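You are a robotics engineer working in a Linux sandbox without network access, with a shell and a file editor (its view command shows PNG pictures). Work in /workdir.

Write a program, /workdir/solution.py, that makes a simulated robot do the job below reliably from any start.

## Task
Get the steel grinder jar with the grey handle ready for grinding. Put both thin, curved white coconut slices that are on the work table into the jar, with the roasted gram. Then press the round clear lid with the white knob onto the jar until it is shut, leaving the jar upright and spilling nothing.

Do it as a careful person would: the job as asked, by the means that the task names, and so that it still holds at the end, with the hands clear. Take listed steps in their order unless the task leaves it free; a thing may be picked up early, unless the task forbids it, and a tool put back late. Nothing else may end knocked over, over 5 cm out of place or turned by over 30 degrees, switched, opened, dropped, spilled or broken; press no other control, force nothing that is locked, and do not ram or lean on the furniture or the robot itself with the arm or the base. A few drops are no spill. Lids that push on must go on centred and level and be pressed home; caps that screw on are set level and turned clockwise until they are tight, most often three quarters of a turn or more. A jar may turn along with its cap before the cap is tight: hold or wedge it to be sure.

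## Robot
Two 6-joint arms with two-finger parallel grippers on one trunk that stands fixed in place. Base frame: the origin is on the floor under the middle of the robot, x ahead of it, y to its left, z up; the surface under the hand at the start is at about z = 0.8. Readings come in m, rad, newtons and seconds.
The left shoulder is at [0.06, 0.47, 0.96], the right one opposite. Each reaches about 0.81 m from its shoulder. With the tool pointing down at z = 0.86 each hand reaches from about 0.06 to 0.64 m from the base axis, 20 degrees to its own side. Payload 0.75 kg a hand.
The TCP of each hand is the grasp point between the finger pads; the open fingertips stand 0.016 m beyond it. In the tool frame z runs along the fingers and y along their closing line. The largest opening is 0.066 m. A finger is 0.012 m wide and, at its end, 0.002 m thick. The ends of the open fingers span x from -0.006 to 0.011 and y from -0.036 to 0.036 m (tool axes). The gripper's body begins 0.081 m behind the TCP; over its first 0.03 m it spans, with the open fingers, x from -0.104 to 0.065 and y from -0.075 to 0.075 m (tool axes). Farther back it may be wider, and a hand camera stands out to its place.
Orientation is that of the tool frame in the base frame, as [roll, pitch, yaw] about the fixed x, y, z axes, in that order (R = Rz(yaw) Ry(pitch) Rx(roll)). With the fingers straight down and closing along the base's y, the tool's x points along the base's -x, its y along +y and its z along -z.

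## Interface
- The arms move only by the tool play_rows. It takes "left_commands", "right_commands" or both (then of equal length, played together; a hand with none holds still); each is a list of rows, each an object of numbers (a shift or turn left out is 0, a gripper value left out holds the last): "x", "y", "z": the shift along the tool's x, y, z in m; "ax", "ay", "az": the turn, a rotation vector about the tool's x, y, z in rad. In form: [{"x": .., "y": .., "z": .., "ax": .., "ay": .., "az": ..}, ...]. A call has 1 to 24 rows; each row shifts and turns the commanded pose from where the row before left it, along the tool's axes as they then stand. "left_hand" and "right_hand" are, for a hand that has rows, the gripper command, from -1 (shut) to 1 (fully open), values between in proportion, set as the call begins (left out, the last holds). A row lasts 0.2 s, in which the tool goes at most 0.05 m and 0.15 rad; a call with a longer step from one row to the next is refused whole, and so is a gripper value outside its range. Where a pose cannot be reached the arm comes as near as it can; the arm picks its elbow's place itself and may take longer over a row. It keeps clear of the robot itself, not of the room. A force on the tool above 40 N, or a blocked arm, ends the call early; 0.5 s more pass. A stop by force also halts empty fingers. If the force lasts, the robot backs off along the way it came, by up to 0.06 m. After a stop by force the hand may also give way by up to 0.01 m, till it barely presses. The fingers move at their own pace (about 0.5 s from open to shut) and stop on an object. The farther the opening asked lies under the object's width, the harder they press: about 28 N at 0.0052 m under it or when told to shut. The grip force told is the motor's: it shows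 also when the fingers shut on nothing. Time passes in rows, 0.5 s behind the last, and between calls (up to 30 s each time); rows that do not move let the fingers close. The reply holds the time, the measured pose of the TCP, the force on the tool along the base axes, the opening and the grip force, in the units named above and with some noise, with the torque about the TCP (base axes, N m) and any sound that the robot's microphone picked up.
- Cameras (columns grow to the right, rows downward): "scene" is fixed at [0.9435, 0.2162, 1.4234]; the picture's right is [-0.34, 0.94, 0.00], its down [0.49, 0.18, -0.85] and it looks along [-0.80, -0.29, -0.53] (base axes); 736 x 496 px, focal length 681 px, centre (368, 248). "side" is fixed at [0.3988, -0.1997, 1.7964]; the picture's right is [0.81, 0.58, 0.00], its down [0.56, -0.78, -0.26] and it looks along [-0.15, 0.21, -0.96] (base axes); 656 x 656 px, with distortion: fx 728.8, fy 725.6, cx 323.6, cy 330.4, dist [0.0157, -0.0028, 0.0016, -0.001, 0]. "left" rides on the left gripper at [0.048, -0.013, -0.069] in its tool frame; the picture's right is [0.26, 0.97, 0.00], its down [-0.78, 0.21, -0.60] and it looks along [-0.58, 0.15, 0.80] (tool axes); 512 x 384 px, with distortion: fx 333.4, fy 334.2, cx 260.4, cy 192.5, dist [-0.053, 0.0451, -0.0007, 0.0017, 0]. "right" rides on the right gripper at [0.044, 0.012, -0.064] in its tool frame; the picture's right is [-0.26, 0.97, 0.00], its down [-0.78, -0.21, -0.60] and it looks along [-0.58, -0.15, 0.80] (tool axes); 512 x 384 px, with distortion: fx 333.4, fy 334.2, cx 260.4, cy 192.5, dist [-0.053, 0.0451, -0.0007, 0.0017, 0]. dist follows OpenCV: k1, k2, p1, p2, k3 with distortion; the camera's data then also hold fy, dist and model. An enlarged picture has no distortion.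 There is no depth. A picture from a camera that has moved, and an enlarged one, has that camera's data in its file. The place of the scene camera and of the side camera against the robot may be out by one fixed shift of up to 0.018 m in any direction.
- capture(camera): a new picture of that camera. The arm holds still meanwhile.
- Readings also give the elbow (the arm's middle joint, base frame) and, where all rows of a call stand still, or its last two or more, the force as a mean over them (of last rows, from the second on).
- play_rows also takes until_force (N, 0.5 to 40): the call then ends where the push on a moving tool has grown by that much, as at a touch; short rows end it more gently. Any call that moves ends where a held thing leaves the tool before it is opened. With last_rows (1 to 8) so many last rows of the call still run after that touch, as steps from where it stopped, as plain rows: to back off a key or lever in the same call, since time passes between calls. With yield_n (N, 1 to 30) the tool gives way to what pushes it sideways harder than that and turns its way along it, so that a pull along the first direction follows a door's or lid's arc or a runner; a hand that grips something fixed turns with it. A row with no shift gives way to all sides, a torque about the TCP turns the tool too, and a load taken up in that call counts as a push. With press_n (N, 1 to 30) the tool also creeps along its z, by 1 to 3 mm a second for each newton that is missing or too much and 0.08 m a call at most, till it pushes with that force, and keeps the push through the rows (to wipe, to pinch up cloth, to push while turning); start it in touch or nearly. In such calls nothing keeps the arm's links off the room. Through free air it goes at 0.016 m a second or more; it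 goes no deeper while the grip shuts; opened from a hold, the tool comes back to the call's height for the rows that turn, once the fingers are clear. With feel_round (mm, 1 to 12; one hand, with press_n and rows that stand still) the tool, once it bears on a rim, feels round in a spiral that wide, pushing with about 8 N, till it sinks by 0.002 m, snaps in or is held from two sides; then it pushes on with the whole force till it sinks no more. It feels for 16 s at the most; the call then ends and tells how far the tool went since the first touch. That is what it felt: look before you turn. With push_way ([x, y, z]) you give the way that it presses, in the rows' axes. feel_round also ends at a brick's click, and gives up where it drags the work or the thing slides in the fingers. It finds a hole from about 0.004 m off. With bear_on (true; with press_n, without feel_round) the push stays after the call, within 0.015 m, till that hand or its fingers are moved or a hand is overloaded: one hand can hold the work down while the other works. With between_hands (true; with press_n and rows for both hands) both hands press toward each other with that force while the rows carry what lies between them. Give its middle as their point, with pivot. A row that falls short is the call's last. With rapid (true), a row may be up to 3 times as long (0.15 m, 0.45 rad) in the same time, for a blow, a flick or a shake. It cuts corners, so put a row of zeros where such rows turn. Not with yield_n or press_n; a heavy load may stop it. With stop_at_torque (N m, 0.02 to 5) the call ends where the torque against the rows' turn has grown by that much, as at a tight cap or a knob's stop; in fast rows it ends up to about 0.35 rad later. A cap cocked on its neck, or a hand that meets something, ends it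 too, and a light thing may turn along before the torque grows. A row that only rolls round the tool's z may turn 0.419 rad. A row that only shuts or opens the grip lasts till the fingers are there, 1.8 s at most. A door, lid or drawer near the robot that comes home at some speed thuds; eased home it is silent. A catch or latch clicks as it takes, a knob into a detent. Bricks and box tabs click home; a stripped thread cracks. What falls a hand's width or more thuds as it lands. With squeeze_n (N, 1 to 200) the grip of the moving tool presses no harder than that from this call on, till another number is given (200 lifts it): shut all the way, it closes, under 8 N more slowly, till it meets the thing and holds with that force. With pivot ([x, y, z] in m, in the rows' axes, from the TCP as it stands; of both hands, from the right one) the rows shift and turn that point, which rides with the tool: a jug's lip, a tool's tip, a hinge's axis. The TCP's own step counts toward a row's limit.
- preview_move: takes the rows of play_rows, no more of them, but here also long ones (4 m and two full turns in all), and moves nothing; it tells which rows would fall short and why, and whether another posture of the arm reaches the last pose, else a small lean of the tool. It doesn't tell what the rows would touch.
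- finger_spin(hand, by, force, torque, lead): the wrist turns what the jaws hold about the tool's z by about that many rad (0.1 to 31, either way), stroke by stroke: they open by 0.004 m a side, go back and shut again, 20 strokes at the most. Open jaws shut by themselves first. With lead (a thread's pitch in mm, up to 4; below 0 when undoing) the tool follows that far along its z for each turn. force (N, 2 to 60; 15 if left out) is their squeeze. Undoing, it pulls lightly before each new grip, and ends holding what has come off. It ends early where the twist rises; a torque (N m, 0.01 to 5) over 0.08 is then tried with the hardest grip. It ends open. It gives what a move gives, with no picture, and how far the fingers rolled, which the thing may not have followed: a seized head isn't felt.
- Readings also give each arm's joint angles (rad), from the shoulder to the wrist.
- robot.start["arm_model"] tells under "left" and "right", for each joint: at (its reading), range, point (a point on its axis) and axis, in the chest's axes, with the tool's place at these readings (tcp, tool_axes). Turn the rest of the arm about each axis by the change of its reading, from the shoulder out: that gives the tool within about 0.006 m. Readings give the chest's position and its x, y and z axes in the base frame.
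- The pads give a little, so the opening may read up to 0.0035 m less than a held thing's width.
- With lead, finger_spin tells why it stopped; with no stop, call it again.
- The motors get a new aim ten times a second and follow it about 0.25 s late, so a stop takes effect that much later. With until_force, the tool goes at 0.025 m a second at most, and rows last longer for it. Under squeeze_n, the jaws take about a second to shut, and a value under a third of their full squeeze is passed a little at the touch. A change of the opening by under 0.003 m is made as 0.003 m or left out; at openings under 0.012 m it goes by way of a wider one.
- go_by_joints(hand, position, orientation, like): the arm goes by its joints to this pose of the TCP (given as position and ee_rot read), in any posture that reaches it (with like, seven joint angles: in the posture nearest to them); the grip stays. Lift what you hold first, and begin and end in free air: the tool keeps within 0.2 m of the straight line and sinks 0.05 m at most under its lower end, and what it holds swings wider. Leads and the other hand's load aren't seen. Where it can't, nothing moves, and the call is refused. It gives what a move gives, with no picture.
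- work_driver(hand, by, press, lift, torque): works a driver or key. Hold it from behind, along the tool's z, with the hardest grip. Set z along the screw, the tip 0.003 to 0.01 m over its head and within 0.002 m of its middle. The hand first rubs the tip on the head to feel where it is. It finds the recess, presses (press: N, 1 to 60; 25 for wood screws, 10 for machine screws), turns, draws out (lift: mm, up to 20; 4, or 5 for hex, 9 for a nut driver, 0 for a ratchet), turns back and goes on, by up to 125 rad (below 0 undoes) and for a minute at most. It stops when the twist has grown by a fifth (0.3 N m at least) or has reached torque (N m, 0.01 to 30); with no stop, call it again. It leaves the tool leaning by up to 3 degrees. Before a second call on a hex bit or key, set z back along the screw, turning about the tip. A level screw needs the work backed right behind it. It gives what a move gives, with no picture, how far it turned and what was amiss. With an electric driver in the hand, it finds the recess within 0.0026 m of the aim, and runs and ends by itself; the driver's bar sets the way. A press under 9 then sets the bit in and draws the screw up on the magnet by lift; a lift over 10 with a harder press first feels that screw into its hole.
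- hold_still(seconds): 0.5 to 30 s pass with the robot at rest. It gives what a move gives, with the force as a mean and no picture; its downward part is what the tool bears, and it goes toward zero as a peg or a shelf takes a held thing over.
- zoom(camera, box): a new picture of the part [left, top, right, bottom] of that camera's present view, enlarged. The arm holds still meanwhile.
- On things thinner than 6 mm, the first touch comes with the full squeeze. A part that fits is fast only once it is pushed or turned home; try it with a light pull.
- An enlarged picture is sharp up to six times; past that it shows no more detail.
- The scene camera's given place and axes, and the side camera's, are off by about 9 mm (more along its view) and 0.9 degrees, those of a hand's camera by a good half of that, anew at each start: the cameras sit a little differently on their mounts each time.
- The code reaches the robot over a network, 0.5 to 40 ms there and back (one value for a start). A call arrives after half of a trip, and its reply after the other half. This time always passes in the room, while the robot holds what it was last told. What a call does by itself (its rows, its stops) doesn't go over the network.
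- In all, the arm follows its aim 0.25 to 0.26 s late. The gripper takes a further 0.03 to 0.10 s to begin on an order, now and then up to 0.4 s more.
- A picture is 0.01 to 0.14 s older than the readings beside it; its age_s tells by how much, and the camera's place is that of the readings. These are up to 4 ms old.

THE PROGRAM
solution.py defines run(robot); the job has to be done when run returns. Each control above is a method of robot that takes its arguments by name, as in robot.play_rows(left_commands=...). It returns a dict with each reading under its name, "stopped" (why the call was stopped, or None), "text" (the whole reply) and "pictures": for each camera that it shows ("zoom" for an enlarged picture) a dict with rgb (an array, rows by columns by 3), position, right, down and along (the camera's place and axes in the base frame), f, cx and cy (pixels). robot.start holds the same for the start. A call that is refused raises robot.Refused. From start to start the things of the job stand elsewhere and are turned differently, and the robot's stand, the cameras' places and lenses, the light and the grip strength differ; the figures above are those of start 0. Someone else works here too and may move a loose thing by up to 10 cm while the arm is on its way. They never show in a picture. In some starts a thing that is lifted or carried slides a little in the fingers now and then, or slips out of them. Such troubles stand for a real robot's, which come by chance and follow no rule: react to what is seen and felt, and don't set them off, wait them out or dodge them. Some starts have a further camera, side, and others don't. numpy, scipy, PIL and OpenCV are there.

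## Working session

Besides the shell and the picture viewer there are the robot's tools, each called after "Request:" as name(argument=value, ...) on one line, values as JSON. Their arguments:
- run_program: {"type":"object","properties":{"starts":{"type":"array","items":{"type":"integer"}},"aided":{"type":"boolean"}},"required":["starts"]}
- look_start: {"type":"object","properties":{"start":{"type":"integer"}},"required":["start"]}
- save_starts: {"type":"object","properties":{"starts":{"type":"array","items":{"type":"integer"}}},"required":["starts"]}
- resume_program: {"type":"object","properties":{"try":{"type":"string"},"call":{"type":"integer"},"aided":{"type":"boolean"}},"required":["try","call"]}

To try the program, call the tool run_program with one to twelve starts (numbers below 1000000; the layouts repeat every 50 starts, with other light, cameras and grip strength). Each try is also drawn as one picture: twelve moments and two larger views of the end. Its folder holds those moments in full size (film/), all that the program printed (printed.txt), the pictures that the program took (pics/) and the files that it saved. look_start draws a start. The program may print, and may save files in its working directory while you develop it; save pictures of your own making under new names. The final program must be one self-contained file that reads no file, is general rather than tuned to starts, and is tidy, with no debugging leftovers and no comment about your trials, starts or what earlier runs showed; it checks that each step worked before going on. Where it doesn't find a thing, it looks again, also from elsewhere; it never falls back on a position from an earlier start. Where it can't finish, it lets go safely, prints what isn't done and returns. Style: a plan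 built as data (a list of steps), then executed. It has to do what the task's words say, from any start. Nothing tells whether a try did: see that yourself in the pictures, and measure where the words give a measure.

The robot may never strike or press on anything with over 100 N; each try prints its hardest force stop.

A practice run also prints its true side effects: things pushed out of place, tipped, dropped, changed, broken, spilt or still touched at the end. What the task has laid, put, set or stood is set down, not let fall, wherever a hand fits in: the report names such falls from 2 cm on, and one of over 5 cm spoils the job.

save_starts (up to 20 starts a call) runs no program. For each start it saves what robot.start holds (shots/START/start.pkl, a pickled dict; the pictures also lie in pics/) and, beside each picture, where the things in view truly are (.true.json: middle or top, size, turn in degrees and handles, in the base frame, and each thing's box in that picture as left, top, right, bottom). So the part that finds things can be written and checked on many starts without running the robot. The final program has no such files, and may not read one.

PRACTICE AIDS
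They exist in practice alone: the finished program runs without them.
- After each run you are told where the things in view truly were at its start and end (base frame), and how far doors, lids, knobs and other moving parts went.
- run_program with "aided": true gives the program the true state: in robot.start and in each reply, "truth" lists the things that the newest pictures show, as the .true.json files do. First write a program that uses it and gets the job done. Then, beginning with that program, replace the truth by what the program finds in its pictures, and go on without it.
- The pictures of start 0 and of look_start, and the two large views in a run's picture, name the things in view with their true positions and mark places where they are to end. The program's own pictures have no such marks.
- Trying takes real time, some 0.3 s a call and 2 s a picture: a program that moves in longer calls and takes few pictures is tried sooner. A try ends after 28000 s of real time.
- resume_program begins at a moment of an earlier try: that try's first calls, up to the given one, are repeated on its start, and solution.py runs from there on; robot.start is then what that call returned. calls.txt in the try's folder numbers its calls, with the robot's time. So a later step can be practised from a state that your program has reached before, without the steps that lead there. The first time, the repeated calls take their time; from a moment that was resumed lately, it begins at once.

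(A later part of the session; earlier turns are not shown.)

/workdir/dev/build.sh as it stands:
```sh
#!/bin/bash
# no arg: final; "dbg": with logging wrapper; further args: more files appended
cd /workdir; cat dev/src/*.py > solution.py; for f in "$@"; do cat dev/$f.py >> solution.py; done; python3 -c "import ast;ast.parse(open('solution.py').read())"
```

Request:
run_program(starts=[2,21,24,28,44,37,16,48], aided=true)

```text
start 2: the program ran to its end; ended at 1386 s after 847 calls; force stops 0; side effects: coconut was dropped, not set down; coconut slice was let fall 7 cm into its place; picture: runs/077_start2/film.png
truly, at the start (base frame, m): coconut slice middle [0.428, -0.155, 0.803], turned -58.0 degrees; grinder jar middle [0.387, 0.001, 0.856], turned 178.0 degrees; coconut slice middle [0.305, -0.11, 0.803], turned -114.0 degrees; lid latch middle [0.46, -0.002, 0.904], slid to 0.0 (shut 0.0, open 0.009); jar spindle middle [0.364, 0.002, 0.831], turned to -0.0 degrees (shut 0.0, open 360.0); grinder jar lid middle [0.39, 0.15, 0.823], turned -90.0 degrees
truly, at the end (base frame, m): coconut slice middle [0.428, -0.155, 0.803], turned -58.0 degrees; grinder jar middle [0.387, 0.001, 0.856], turned 178.0 degrees; coconut slice middle [0.321, -0.274, 0.803], turned -99.0 degrees; lid latch middle [0.46, -0.002, 0.904], slid to 0.0 (shut 0.0, open 0.009); dough ball middle [0.555, -0.46, 0.816]; jar spindle middle [0.364, 0.002, 0.831], turned to -0.0 degrees (shut 0.0, open 360.0); tablespoon middle [0.621, -0.195, 0.809], turned -101.0 degrees; small steel plate middle [0.575, -0.5, 0.809], turned -90.0 degrees; dough ball middle [0.549, -0.536, 0.816]; dough ball middle [0.614, -0.501, 0.817]; measuring cup middle [0.7,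 -0.37, 0.817], turned -98.0 degrees
truly, parts that move: lid latch slides from 0 (shut) to 9 (open) mm: 0 at the start, 0 to 0 on the way, 0 at the end; jar spindle turns from 0 (shut) to 360 (open) degrees: -0 at the start, -0 to -0 on the way, -0 at the end

start 21: the program ran to its end; ended at 1385 s after 884 calls; force stops 0; side effects: coconut was dropped, not set down; coconut slice was let fall 7 cm into its place; picture: runs/077_start21/film.png
truly, at the start (base frame, m): coconut slice middle [0.413, -0.071, 0.803], turned 100.0 degrees; grinder jar middle [0.434, 0.107, 0.856], turned 179.0 degrees; coconut slice middle [0.316, -0.138, 0.803], turned -31.0 degrees; grinder jar lid middle [0.39, 0.25, 0.823], turned -90.0 degrees; lid latch middle [0.507, 0.105, 0.904], slid to 0.0 (shut 0.0, open 0.009); jar spindle middle [0.411, 0.108, 0.831], turned to -0.0 degrees (shut 0.0, open 360.0); tablespoon middle [0.621, -0.095, 0.809], turned -101.0 degrees
truly, at the end (base frame, m): coconut slice middle [0.413, -0.071, 0.803], turned 100.0 degrees; grinder jar middle [0.434, 0.107, 0.856], turned 179.0 degrees; coconut slice middle [0.375, -0.273, 0.801], turned -101.0 degrees; dough ball middle [0.555, -0.36, 0.816]; dough ball middle [0.549, -0.436, 0.816]; small steel plate middle [0.575, -0.4, 0.809], turned -90.0 degrees; dough ball middle [0.614, -0.401, 0.817]; tablespoon middle [0.621, -0.095, 0.809], turned -101.0 degrees; measuring cup middle [0.7, -0.27, 0.817], turned -98.0 degrees; grinder jar lid middle [0.39, 0.25, 0.823], turned -90.0 degrees; lid latch middle [0.507, 0.105, 0.904], slid to 0.0 (shut 0.0, open 0.009); jar spindle middle [0.411, 0.108, 0.831], turned to -0.0 degrees (shut 0.0, open 360.0)
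truly, parts that move: lid latch slides from 0 (shut) to 9 (open) mm: 0 at the start, 0 to 0 on the way, 0 at the end; jar spindle turns from 0 (shut) to 360 (open) degrees: -0 at the start, -0 to -0 on the way, -0 at the end

start 24: the program ran to its end; ended at 1367 s after 864 calls; force stops 0; side effects: coconut was dropped, not set down; coconut slice was let fall 6 cm into its place; picture: runs/077_start24/film.png
truly, at the start (base frame, m): coconut slice middle [0.49, -0.144, 0.803], turned -47.0 degrees; grinder jar middle [0.296, -0.022, 0.856], turned -88.0 degrees; coconut slice middle [0.27, -0.151, 0.803], turned -134.0 degrees; lid latch middle [0.294, 0.051, 0.904], slid to 0.0 (shut 0.0, open 0.009); jar spindle middle [0.297, -0.045, 0.831], turned to -0.0 degrees (shut 0.0, open 360.0); grinder jar lid middle [0.39, 0.15, 0.823], turned -90.0 degrees; tablespoon middle [0.621, -0.195, 0.809], turned -101.0 degrees
truly, at the end (base frame, m): coconut slice middle [0.49, -0.144, 0.803], turned -47.0 degrees; grinder jar middle [0.296, -0.022, 0.856], turned -88.0 degrees; coconut slice middle [0.367, -0.285, 0.801], turned 177.0 degrees; jar spindle middle [0.297, -0.045, 0.831], turned to -0.0 degrees (shut 0.0, open 360.0); dough ball middle [0.555, -0.46, 0.816]; tablespoon middle [0.621, -0.195, 0.809], turned -101.0 degrees; small steel plate middle [0.575, -0.5, 0.809], turned -90.0 degrees; dough ball middle [0.549, -0.536, 0.816]; lid latch middle [0.294, 0.051, 0.904], slid to 0.0 (shut 0.0, open 0.009); dough ball middle [0.614, -0.501, 0.817]; measuring cup middle [0.7, -0.37, 0.817], turned -98.0 degrees; kitchen scale tare button middle [0.517, 0.655, 0.819], slid to -0.0 (shut 0.0, open 0.002); steel bowl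 middle [0.565, 0.5, 0.828], turned -90.0 degrees
truly, parts that move: lid latch slides from 0 (shut) to 9 (open) mm: 0 at the start, 0 to 0 on the way, 0 at the end; jar spindle turns from 0 (shut) to 360 (open) degrees: -0 at the start, -0 to -0 on the way, -0 at the end; kitchen scale tare button slides from 0 (shut) to 2 (open) mm: -0 at the start, -0 to -0 on the way, -0 at the end; speed dial turns from 0 (shut) to 135 (open) degrees: 0 at the start, 0 to 0 on the way, 0 at the end

start 28: the program ran to its end; ended at 1387 s after 845 calls; force stops 0; side effects: coconut was dropped, not set down; coconut slice was let fall 6 cm into its place; picture: runs/077_start28/film.png
truly, at the start (base frame, m): coconut slice middle [0.377, -0.058, 0.803], turned 86.0 degrees; grinder jar middle [0.31, 0.056, 0.856], turned 177.0 degrees; coconut slice middle [0.282, -0.077, 0.803], turned 88.0 degrees; lid latch middle [0.383, 0.052, 0.904], slid to 0.0 (shut 0.0, open 0.009); jar spindle middle [0.287, 0.057, 0.831], turned to -0.0 degrees (shut 0.0, open 360.0); grinder jar lid middle [0.39, 0.2, 0.823], turned -90.0 degrees
truly, at the end (base frame, m): coconut slice middle [0.377, -0.058, 0.803], turned 86.0 degrees; grinder jar middle [0.31, 0.056, 0.856], turned 177.0 degrees; coconut slice middle [0.359, -0.268, 0.801], turned 19.0 degrees; dough ball middle [0.555, -0.41, 0.816]; lid latch middle [0.383, 0.052, 0.904], slid to 0.0 (shut 0.0, open 0.009); tablespoon middle [0.621, -0.145, 0.809], turned -101.0 degrees; dough ball middle [0.549, -0.486, 0.816]; small steel plate middle [0.575, -0.45, 0.809], turned -90.0 degrees; jar spindle middle [0.287, 0.057, 0.831], turned to -0.0 degrees (shut 0.0, open 360.0); dough ball middle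 [0.614, -0.451, 0.817]; steel bowl middle [0.565, 0.55, 0.828], turned -90.0 degrees; measuring cup middle [0.7, -0.32, 0.817], turned -98.0 degrees; kitchen scale tare button middle [0.517, 0.706, 0.819], slid to -0.0 (shut 0.0, open 0.002); grinder jar lid middle [0.39, 0.2, 0.823], turned -90.0 degrees
truly, parts that move: lid latch slides from 0 (shut) to 9 (open) mm: 0 at the start, 0 to 0 on the way, 0 at the end; jar spindle turns from 0 (shut) to 360 (open) degrees: -0 at the start, -0 to -0 on the way, -0 at the end; pulse button slides from 0 (shut) to 4 (open) mm: -0 at the start, -0 to -0 on the way, -0 at the end; speed dial turns from 0 (shut) to 135 (open) degrees: 0 at the start, 0 to 0 on the way, 0 at the end; kitchen scale tare button slides from 0 (shut) to 2 (open) mm: -0 at the start, -0 to -0 on the way, -0 at the end

start 44: the program ran to its end; ended at 1371 s after 836 calls; force stops 1, the hardest at 40 N; side effects: coconut was dropped, not set down; coconut slice was let fall 8 cm into its place; picture: runs/077_start44/film.png
truly, at the start (base frame, m): coconut slice middle [0.51, -0.113, 0.803], turned -133.0 degrees; grinder jar middle [0.334, -0.027, 0.856], turned -94.0 degrees; coconut slice middle [0.279, -0.186, 0.803], turned -60.0 degrees; lid latch middle [0.34, 0.045, 0.904], slid to 0.0 (shut 0.0, open 0.009); jar spindle middle [0.332, -0.05, 0.831], turned to -0.0 degrees (shut 0.0, open 360.0); grinder jar lid middle [0.39, 0.15, 0.823], turned -90.0 degrees; tablespoon middle [0.621, -0.195, 0.809], turned -101.0 degrees
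truly, at the end (base frame, m): coconut slice middle [0.51, -0.113, 0.803], turned -133.0 degrees; grinder jar middle [0.334, -0.027, 0.856], turned -94.0 degrees; coconut slice middle [0.359, -0.335, 0.801], turned 62.0 degrees; dough ball middle [0.555, -0.46, 0.816]; dough ball middle [0.549, -0.536, 0.816]; small steel plate middle [0.575, -0.5, 0.809], turned -90.0 degrees; jar spindle middle [0.332, -0.05, 0.831], turned to -0.0 degrees (shut 0.0, open 360.0); dough ball middle [0.614, -0.501, 0.817]; tablespoon middle [0.621, -0.195, 0.809], turned -101.0 degrees; steel bowl middle [0.565, 0.5, 0.828], turned -90.0 degrees; measuring cup middle [0.7, -0.37, 0.817], turned -98.0 degrees; lid latch middle [0.34, 0.045, 0.904], slid to 0.0 (shut 0.0, open 0.009)
truly, parts that move: lid latch slides from 0 (shut) to 9 (open) mm: 0 at the start, 0 to 0 on the way, 0 at the end; jar spindle turns from 0 (shut) to 360 (open) degrees: -0 at the start, -0 to -0 on the way, -0 at the end

start 37: the program ran to its end; ended at 1370 s after 841 calls; force stops 0; side effects: coconut was dropped, not set down; coconut slice was let fall 5 cm into its place; picture: runs/077_start37/film.png
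truly, at the start (base frame, m): coconut slice middle [0.514, 0.012, 0.803], turned -73.0 degrees; grinder jar middle [0.356, 0.002, 0.856], turned 81.0 degrees; coconut slice middle [0.377, -0.17, 0.803], turned -130.0 degrees; lid latch middle [0.344, -0.07, 0.904], slid to 0.0 (shut 0.0, open 0.009); jar spindle middle [0.359, 0.025, 0.831], turned to -0.0 degrees (shut 0.0, open 360.0); grinder jar lid middle [0.44, 0.2, 0.823], turned -90.0 degrees
truly, at the end (base frame, m): coconut slice middle [0.514, 0.012, 0.803], turned -73.0 degrees; grinder jar middle [0.356, 0.002, 0.856], turned 81.0 degrees; coconut slice middle [0.416, -0.264, 0.801], turned 36.0 degrees; lid latch middle [0.344, -0.07, 0.904], slid to 0.0 (shut 0.0, open 0.009); dough ball middle [0.605, -0.41, 0.816]; jar spindle middle [0.359, 0.025, 0.831], turned to -0.0 degrees (shut 0.0, open 360.0); tablespoon middle [0.671, -0.145, 0.809], turned -101.0 degrees; small steel plate middle [0.625, -0.45, 0.809], turned -90.0 degrees; dough ball middle [0.599, -0.487, 0.816]; dough ball middle [0.664, -0.451, 0.817]; measuring cup middle [0.75, -0.32, 0.817], turned -98.0 degrees; grinder jar lid middle [0.44, 0.2, 0.823], turned -90.0 degrees
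truly, parts that move: lid latch slides from 0 (shut) to 9 (open) mm: 0 at the start, 0 to 0 on the way, 0 at the end; jar spindle turns from 0 (shut) to 360 (open) degrees: -0 at the start, -0 to -0 on the way, -0 at the end

start 16: the program ran to its end; ended at 1379 s after 866 calls; force stops 1, the hardest at 40 N; side effects: coconut was dropped, not set down; coconut slice was let fall 5 cm into its place; picture: runs/077_start16/film.png
truly, at the start (base frame, m): coconut slice middle [0.51, -0.063, 0.803], turned 2.0 degrees; grinder jar middle [0.282, 0.031, 0.856], turned 94.0 degrees; coconut slice middle [0.251, -0.197, 0.803], turned -10.0 degrees; lid latch middle [0.287, -0.042, 0.904], slid to 0.0 (shut 0.0, open 0.009); jar spindle middle [0.281, 0.054, 0.831], turned to -0.0 degrees (shut 0.0, open 360.0); grinder jar lid middle [0.39, 0.2, 0.823], turned -90.0 degrees
truly, at the end (base frame, m): coconut slice middle [0.51, -0.063, 0.803], turned 2.0 degrees; grinder jar middle [0.282, 0.031, 0.856], turned 94.0 degrees; coconut slice middle [0.366, -0.274, 0.801], turned -117.0 degrees; lid latch middle [0.287, -0.042, 0.904], slid to 0.0 (shut 0.0, open 0.009); dough ball middle [0.555, -0.41, 0.816]; dough ball middle [0.549, -0.486, 0.816]; small steel plate middle [0.575, -0.45, 0.809], turned -90.0 degrees; tablespoon middle [0.621, -0.145, 0.809], turned -101.0 degrees; jar spindle middle [0.281, 0.054, 0.831], turned to -0.0 degrees (shut 0.0, open 360.0); steel bowl middle [0.565, 0.55, 0.828], turned -90.0 degrees; kitchen scale tare button middle [0.517, 0.706, 0.819], slid to -0.0 (shut 0.0, open 0.002); grinder jar lid middle [0.39, 0.2, 0.823], turned -90.0 degrees
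truly, parts that move: lid latch slides from 0 (shut) to 9 (open) mm: 0 at the start, 0 to 0 on the way, 0 at the end; jar spindle turns from 0 (shut) to 360 (open) degrees: -0 at the start, -0 to -0 on the way, -0 at the end; speed dial turns from 0 (shut) to 135 (open) degrees: 0 at the start, 0 to 0 on the way, 0 at the end; kitchen scale tare button slides from 0 (shut) to 2 (open) mm: -0 at the start, -0 to -0 on the way, -0 at the end

start 48: the program ran to its end; ended at 1376 s after 816 calls; force stops 0; side effects: coconut was dropped, not set down; coconut slice was let fall 8 cm into its place; picture: runs/077_start48/film.png
truly, at the start (base frame, m): coconut slice middle [0.46, -0.106, 0.803], turned -47.0 degrees; grinder jar middle [0.287, -0.05, 0.856], turned -98.0 degrees; coconut slice middle [0.297, -0.212, 0.803], turned 43.0 degrees; lid latch middle [0.298, 0.022, 0.904], slid to 0.0 (shut 0.0, open 0.009); jar spindle middle [0.284, -0.073, 0.831], turned to -0.0 degrees (shut 0.0, open 360.0); grinder jar lid middle [0.39, 0.15, 0.823], turned -90.0 degrees; dough ball middle [0.555, -0.46, 0.816]; tablespoon middle [0.621, -0.195, 0.809], turned -101.0 degrees; small steel plate middle [0.575, -0.5, 0.809], turned -90.0 degrees; dough ball middle [0.614, -0.501, 0.817]
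truly, at the end (base frame, m): coconut slice middle [0.46, -0.106, 0.803], turned -47.0 degrees; grinder jar middle [0.287, -0.05, 0.856], turned -98.0 degrees; coconut slice middle [0.381, -0.327, 0.803], turned 174.0 degrees; dough ball middle [0.555, -0.46, 0.816]; dough ball middle [0.549, -0.536, 0.816]; jar spindle middle [0.284, -0.073, 0.831], turned to -0.0 degrees (shut 0.0, open 360.0); small steel plate middle [0.575, -0.5, 0.809], turned -90.0 degrees; dough ball middle [0.614, -0.501, 0.817]; tablespoon middle [0.621, -0.195, 0.809], turned -101.0 degrees; lid latch middle [0.298, 0.022, 0.904], slid to 0.0 (shut 0.0, open 0.009); measuring cup middle [0.7, -0.37, 0.817], turned -98.0 degrees; steel bowl middle [0.565, 0.5, 0.828], turned -90.0 degrees
truly, parts that move: lid latch slides from 0 (shut) to 9 (open) mm: 0 at the start, 0 to 0 on the way, 0 at the end; jar spindle turns from 0 (shut) to 360 (open) degrees: -0 at the start, -0 to -0 on the way, -0 at the end
```

```bash
cd /workdir && dev/build.sh && diff solution.py dev/final_v62.py && wc -l solution.py dev/src/*.py && cat dev/e26.py && ls runs | tail -20
```

```text
  1650 solution.py
   119 dev/src/1_head.py
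    79 dev/src/2_view.py
   245 dev/src/3_arm.py
   157 dev/src/4_calib.py
   297 dev/src/5_detect.py
   186 dev/src/6_plan.py
   567 dev/src/7_job.py
  3300 total

import random, json
def _tight():
    return [v for k,v in _ST['last'].items() if k.startswith('coconut slice0.04')][0]
_OUT=open('res.jsonl','w')
def _local(job,arm,spot):
    views=[]; arm.rise() if arm.pose[2,3]<.9 else None; arm.grip(OPEN)
    for dx,dy in ((-.05,-.045),(-.05,.045),(-.11,0)):
        p=hand_pose([max(spot[0]+dx,.22),spot[1]+dy,1.0],0.0,np.radians(-15))
        if arm.joints_for(p) is None: continue
        arm.move(p); views.append(job.look(arm))
    g=Grid.around(spot[:2],.09,.001)
    f=[a for a in find_slices(paleness(views,g,(place(job.jar,JAR_BODY),)),g,False) if a.tight]
    return f[0] if f else None
def _exp(robot):
    job=Job(robot); rnd=random.Random(int(robot.start['left_position'][0]*1e6)+5)
    job.survey(); arm=job.arms[1]; job.arms[0].park()
    arc=[a for a in job.slices if a.tight][0]; job.slices=[a for a in job.slices if not a.tight]
    homes=[np.array([job.table.near_edge+dx,y,TABLE]) for dx in (.15,.12,.18) for y in (-.27,-.33,-.22,-.38)]
    home=max(homes,key=lambda h:min(.13,apart(h,job.jar[:3,3])-.1,*[apart(h,a.middle) for a in job.slices]))
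    t0=_ST['t']; lost=0
    while _ST['t']<t0+1250 and lost<3:
        if arc is None:
            arc=_local(job,arm,_tight()[0])
            if arc is None: lost+=1; _log('not seen'); continue
        lost=0; c,tilt=_tight(); g=None
        for _ in range(30):
            pitch,flip,inset=rnd.choice([0,0,10,10,-10]),rnd.choice([0,180]),rnd.uniform(-1,6.5)
            if apart(arc.middle,home)>.09: pitch,inset=abs(pitch),3
            spot=(arc.line[0]+arc.line[-1])/2+inset/1e3*direction(arc.facing)
            o=Option(0,fingertips_at(spot,arc.facing+np.radians(flip),np.radians(pitch)),np.radians(pitch)).holding(arc.middle,arc.outline,.042,.0065)
            if g:=cheapest(arm,[o],job.jar,job.lid): break
        R=dict(n=_ST['n'],tilt=tilt,z=c[2],pitch=pitch,flip=flip,inset=inset,R=arc.radius,L=arc.length,W=arc.width,stage='land')
        try:
            if g is None:
                a,push=job.choose_push(arc)
                if a is None: break
                job.push_slice(a,push,arc); job.arms[0].park(); arc=None; continue
            arm.move(arm.way_up(g.pose)[-1]); arm.move(arm.way_up(g.pose)[3],.03); arm.move(arm.raised(g.pose,.028),.02); job.look(arm)
            R['met']=job.land(arm,g.pose); d=gap(np.eye(4),np.linalg.inv(g.pose)@arm.pose); R['off']=d.round(4).tolist(); R['fz']=arm.force[2]
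            R['stage']='close'; t=_ST['t']; arm.grip(.03,SLICE_SQUEEZE); R.update(w=arm.opening,g=arm.squeeze,dt=_ST['t']-t,dz=(arm.pose-g.pose)[2,3],tilt1=_tight()[1])
            if not .037<arm.opening<.047: raise Trouble('miss')
            R['stage']='lift'; job.lift(arm,g); R.update(stage='carry',w2=arm.opening,tilt2=_tight()[1],hang=_tight()[0][2]-arm.pose[2,3])
            drop=tilt<90 or rnd.random()<.12
            h=heading_of(arm.pose)+rnd.uniform(-.7,.7)
            p=hand_pose(home+UP*.03,h,g.pitch,point=arm.load.foot)
            if arm.joints_for(p) is None: p=hand_pose(home+UP*.03,rnd.uniform(-1,2),g.pitch,point=arm.load.foot)
            arm.move(arm.raised(arm.pose,.015),.02); arm.move(p,.03); R['stage']='ok'
            if drop: arm.move(hand_pose(home+UP*.07,heading_of(p),np.radians(rnd.uniform(20,35)),np.radians(rnd.uniform(-20,20)),point=arm.load.foot),.03)
            else: arm.lower(shifted(p,-UP*.029))
        except Trouble as e: R['err']=str(e)[-60:]
        if g is not None: print(json.dumps(R),file=_OUT,flush=True)
        for _ in range(3):
            try: arm.grip(OPEN); arm.load=None; arm.rise(); break
            except Trouble: pass
        arc=None
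_run=_exp
_KEEP=False
_V=type('L',(list,),dict(append=lambda s,v:None,extend=lambda s,v:None))(); _V=_V
_fin=run
def run(robot):
    global _V
    try: _fin(robot)
    except pickle.PicklingError: pass
072_start42
072_start43
072_start44
072_start45
072_start46
072_start47
072_start48
072_start49
073_start41
074_start41
075_start41
076_start41
077_start16
077_start2
077_start21
077_start24
077_start28
077_start37
077_start44
077_start48
```

```bash
cd /workdir && cat dev/src/6_plan.py
```

```text
# ------------------------------------------------------------------------ choosing hand poses

PITCHES = np.radians([0, -10, 10, -20, 20, -30, 30])
HEADINGS = np.radians(np.arange(0, 360, 15))
NO_POINTS = np.zeros((0, 3))
PUSH_OPENING = 0.012
PUSH_LEANS = np.radians([(pitch, 0) for pitch in range(-40, 41, 10)] + [(0, roll) for roll in (-20, 20, -38, 38)]
                        + list(product((-25, 25), (-25, 25))))     # pitch and roll
LID_OPENING = 0.055
KNOB = np.array([0.0, 0.0, 0.045])      # where the TCP grips the lid, from the lid's foot
ROOM = 0.006                            # the least that the hand keeps from the things
TRUNK = (0.185, 0.835)                  # the x of the front of the robot's base plate, and the z of its top
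CLIMB = 0.145                           # how far from the jar's middle a slice is raised to the rim
GATE = 0.07                             # and where it begins to cross it


@dataclass(frozen=True)
class Load:
    """A thing in the fingers."""
    pitch: float            # of the hand when the thing is level
    foot: np.ndarray        # a point that it stands on, in the tool frame
    points: np.ndarray      # its outline, in the tool frame
    width: float
    headroom: float = 0.0   # of the fingertips over the jar's rim, as it may swing down between them


@dataclass(frozen=True)
class Option:
    """A pose of the hand for some purpose; the more awkward, the more it costs."""
    cost: float
    pose: np.ndarray
    pitch: float = 0.0
    opening: float = OPEN
    way: tuple = ()         # further poses that the hand has to pass
    load: Load = None       # what the fingers will hold

    def holding(self, foot, points, *sizes):
        to_tool = np.linalg.inv(self.pose)
        return replace(self, load=Load(self.pitch, place(to_tool, foot), place(to_tool, points), *sizes))


@lru_cache
def hand_surface(opening):
    """Points all over the fingers, the camera and the gripper's body."""
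    sections = [finger_corners(side, opening).reshape(-1, 4, 3) for side in (-1, 1)]
    fingers = [np.linspace(finger[:-1], finger[1:], 6).reshape(-1, 3) for finger in sections]
    parts = [box(np.linspace(back, front, 8), np.linspace(-half, half, round(half / 0.005)), (z, z - 0.015, z - 0.03))
             for back, front, half, z in HAND_PARTS]
    return np.vstack(fingers + parts)


def clearance(points, jar, lid=None):
    """The least distance from these points to the jar, the lid and the robot's body."""
    def over(sideways, upward):
        return np.hypot(np.maximum(sideways, 0), np.maximum(upward, 0)).min()

    x, y, z = place(np.linalg.inv(jar), points).T
    radius = np.hypot(x, y)
    least = min(over(np.abs(radius - 0.056) - 0.004, z - JAR_TOP), over(radius - 0.066, z - 0.04),
                over(np.max([0.053 - x, x - 0.104 - 0.14 * z, np.abs(y) - 0.016], 0), z - 0.113),
                over(points[:, 0] - TRUNK[0], points[:, 2] - TRUNK[1]))
    if lid is not None:
        x, y, z = place(np.linalg.inv(lid), points).T
        least = min(least, over(np.hypot(x, y) - 0.06, z - 0.02), over(np.hypot(x, y) - 0.016, z - 0.047))
    return least


def fingertips_at(spot, heading, pitch, roll=0.0):
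    """The hand's pose with its fingertips round a spot of the table, and their lowest edge on it."""
    height = 0.005 * abs(np.sin(pitch)) + (PUSH_OPENING / 2 + 0.002) * abs(np.sin(roll))
    return hand_pose(spot + UP * height, heading, pitch, roll, FINGERTIP)


def cross_grasps(arc):
    """Grasps across a slice. It is so thin that only upright fingers, their tips on the table, can lift it."""
    for way, side, skew in product(np.linspace(-0.012, 0.012, 5), (-1, 1), np.radians([0, -10, 10, -20, 20])):
        pose = fingertips_at(arc.at(way), arc.facing + way / arc.radius + side * np.pi / 2 + skew, 0.0)
        grasp = Option((130 * way) ** 2 + 6 * abs(skew), pose, 0.0, 0.022)
        yield grasp.holding(arc.middle, arc.outline, 0.007, 0.015)


def end_grasps(arc):
    """Grasps on both ends of a slice so tightly curved that, pinched across, it would roll over."""
    spot = (arc.line[0] + arc.line[-1]) / 2 + 0.003 * direction(arc.facing)
    for pitch, flip in product(np.radians([0, 10]), (np.pi, 0.0)):
        grasp = Option(12 * pitch + 0.5 * (flip == 0), fingertips_at(spot, arc.facing + flip, pitch), pitch)
        yield grasp.holding(arc.middle, arc.outline, 0.042, 0.0065)


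def slice_pushes(arc, shift, aside, cost):
    """Strokes of the fingertips along the table, so far off a slice's middle, that push it by about `shift`."""
    angle = np.arctan2(shift[1], shift[0])
    ahead, across = direction(angle), direction(angle + np.pi / 2)
    lane = arc.line.mean(0) + aside * across
    along, off = (arc.line - lane) @ ahead, np.abs((arc.line - lane) @ across)
    if off.min() > 0.004:
        return
    start = lane + ahead * (along[off < 0.013].min() - 0.016)
    for heading, (pitch, roll) in product(angle + HEADINGS[::2], PUSH_LEANS):
        pose = fingertips_at(start, heading, pitch, roll)
        askew = abs(np.sin(heading - angle)) + np.sin(arc.facing - angle) ** 2
        way = tuple(shifted(pose, share * (shift + 0.01 * ahead)) for share in np.linspace(0, 1, 9)[1:])
        yield Option(cost + 2 * abs(pitch) + 4 * abs(roll) + 1.5 * askew, pose, pitch, PUSH_OPENING, way)


def over_the_rim(jar, pose, load, offset):
    """The pose shifted so that a slice is just higher than the jar's rim, and so far off its middle."""
    lowest = min(place(pose, load.points)[:, 2].min() - 0.0065,
                 place(pose, fingertips(load.width))[:, 2].min() - load.headroom)
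    shift = (jar[:3, 3] + offset - place(pose, FINGERTIP)) * [1, 1, 0]
    return shifted(pose, shift + UP * (TABLE + JAR_TOP - lowest))


def slice_drops(jar, load, outward):
    """Poses that hold a slice just over the gram, when it has come over the rim from `outward`.

    The fingertips stay over the spindle's top. The slice gets under the rim soonest with its back trailing.
    """
    opening = max(round(load.width + 0.006, 3), 0.018)
    asides, rolls = ((0.0,), (0,)) if load.width > 0.02 else ((0.0, -0.012, 0.012), (0, -10, 10, -20, 20))
    back, tips = load.foot - load.points.mean(0), fingertips(opening)
    for heading, pitch, roll, ahead, aside in product(HEADINGS, PITCHES, np.radians(rolls), (-0.001, 0.007), asides):
        pose = hand_pose(jar[:3, 3] + UP * JAR_TOP, heading, pitch, roll, (ahead, aside, -0.017))
        x, y, z = (place(pose, load.points) - jar[:3, 3] * [1, 1, 0]).T
        radii = np.hypot(x, y)
        if radii.max() < 0.045:
            way = tuple(over_the_rim(jar, pose, load, distance * outward) for distance in (CLIMB, GATE))
            floor = np.where(radii < 0.016, SPINDLE + 0.004, GRAM + 0.006)
            lift = max((floor - z).max(), SPINDLE + 0.004 - place(pose, tips)[:, 2].min())
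            cost = (3 * abs(pitch) + 3 * abs(roll) + max(1 - radii.min() / 0.012, 0)
                    + 0.5 * (1 - outward @ pose[:3, :3] @ back / np.linalg.norm(back)))
            for height in lift + np.array([0.0, 0.002, 0.005, 0.01]):
                fall = z.mean() + height - GRAM
                yield Option(cost + 400 * (fall - 0.013), shifted(pose, UP * height), pitch, opening, way)


def way_in(jar, drop, load, outward):
    """Poses that lead a slice over the jar's rim and under it again as soon as may be, lest it fall far."""
    body = np.vstack([hand_surface(round(load.width, 3)), load.points])
    for distance in np.arange(0.038, -0.02, -0.003):
        inside = over_the_rim(jar, drop, load, distance * outward)
        dipped = shifted(inside, -UP * (load.headroom + 0.004))
        if clearance(place(dipped, body), jar) > ROOM * 0.6:
            break
    return [inside, dipped, shifted(drop, UP * 0.01)]


def knob_grasps(lid, pitches):
    """Grasps on the knob of a lid at this pose; leaning toward the camera spoils its view."""
    for heading, pitch in product(HEADINGS, pitches):
        pose = lid @ hand_pose(KNOB, heading, pitch, point=(0.002, 0.0, 0.0))
        grasp = Option(3 * abs(pitch) + 10 * max(pitch, 0), pose, pitch, LID_OPENING)
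        yield grasp.holding(lid[:3, 3], place(lid, LID_BODY), 0.028)


def viewpoints(target, distance, slant, pitch):
    """Poses from which the hand's camera sees a target at this distance and slant from above."""
    for heading in HEADINGS:
        eye = target + distance * (UP * np.cos(slant) - direction(heading) * np.sin(slant))
        yield Option(distance * 10 + slant * 5, hand_pose(eye, heading, pitch, point=CAMERA), pitch)


def cheapest(arm, options, jar, lid=None):
    """The cheapest option that an arm can come down to clear of jar and lid, or None."""
    twist, ranked = arm.twist(arm.pose), []
    for option in options:
        poses = option.pose, *option.way[:1], *option.way[-1:]
        stretch = max(np.linalg.norm(arm.wrist(pose) + UP * 0.02) for pose in poses)
        if stretch < WRIST_REACH - 0.003 and all(abs(arm.twist(pose)) < 2.9 for pose in poses):
            strain = 70 * max(stretch - 0.562, 0) + 0.2 * abs(arm.twist(option.pose) - twist)
            ranked.append(replace(option, cost=option.cost + strain))
    best = None
    for option in sorted(ranked, key=lambda option: option.cost):
        if best and option.cost >= best.cost:
            break
        body = hand_surface(option.opening)
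        if all(clearance(place(pose, body), jar, lid) > ROOM for pose in (option.pose, *option.way)):
            way = arm.way_up(option.pose)
            room = clearance(np.vstack([place(pose, body) for pose in way]), jar, lid)
            cost = option.cost + 400 * max(0.013 - room, 0)
            if room > ROOM and (not best or cost < best.cost):
                if all(arm.joints_for(pose) is not None for pose in (way[0], way[-1], *option.way)):
                    best = replace(option, cost=cost)
    return best
```

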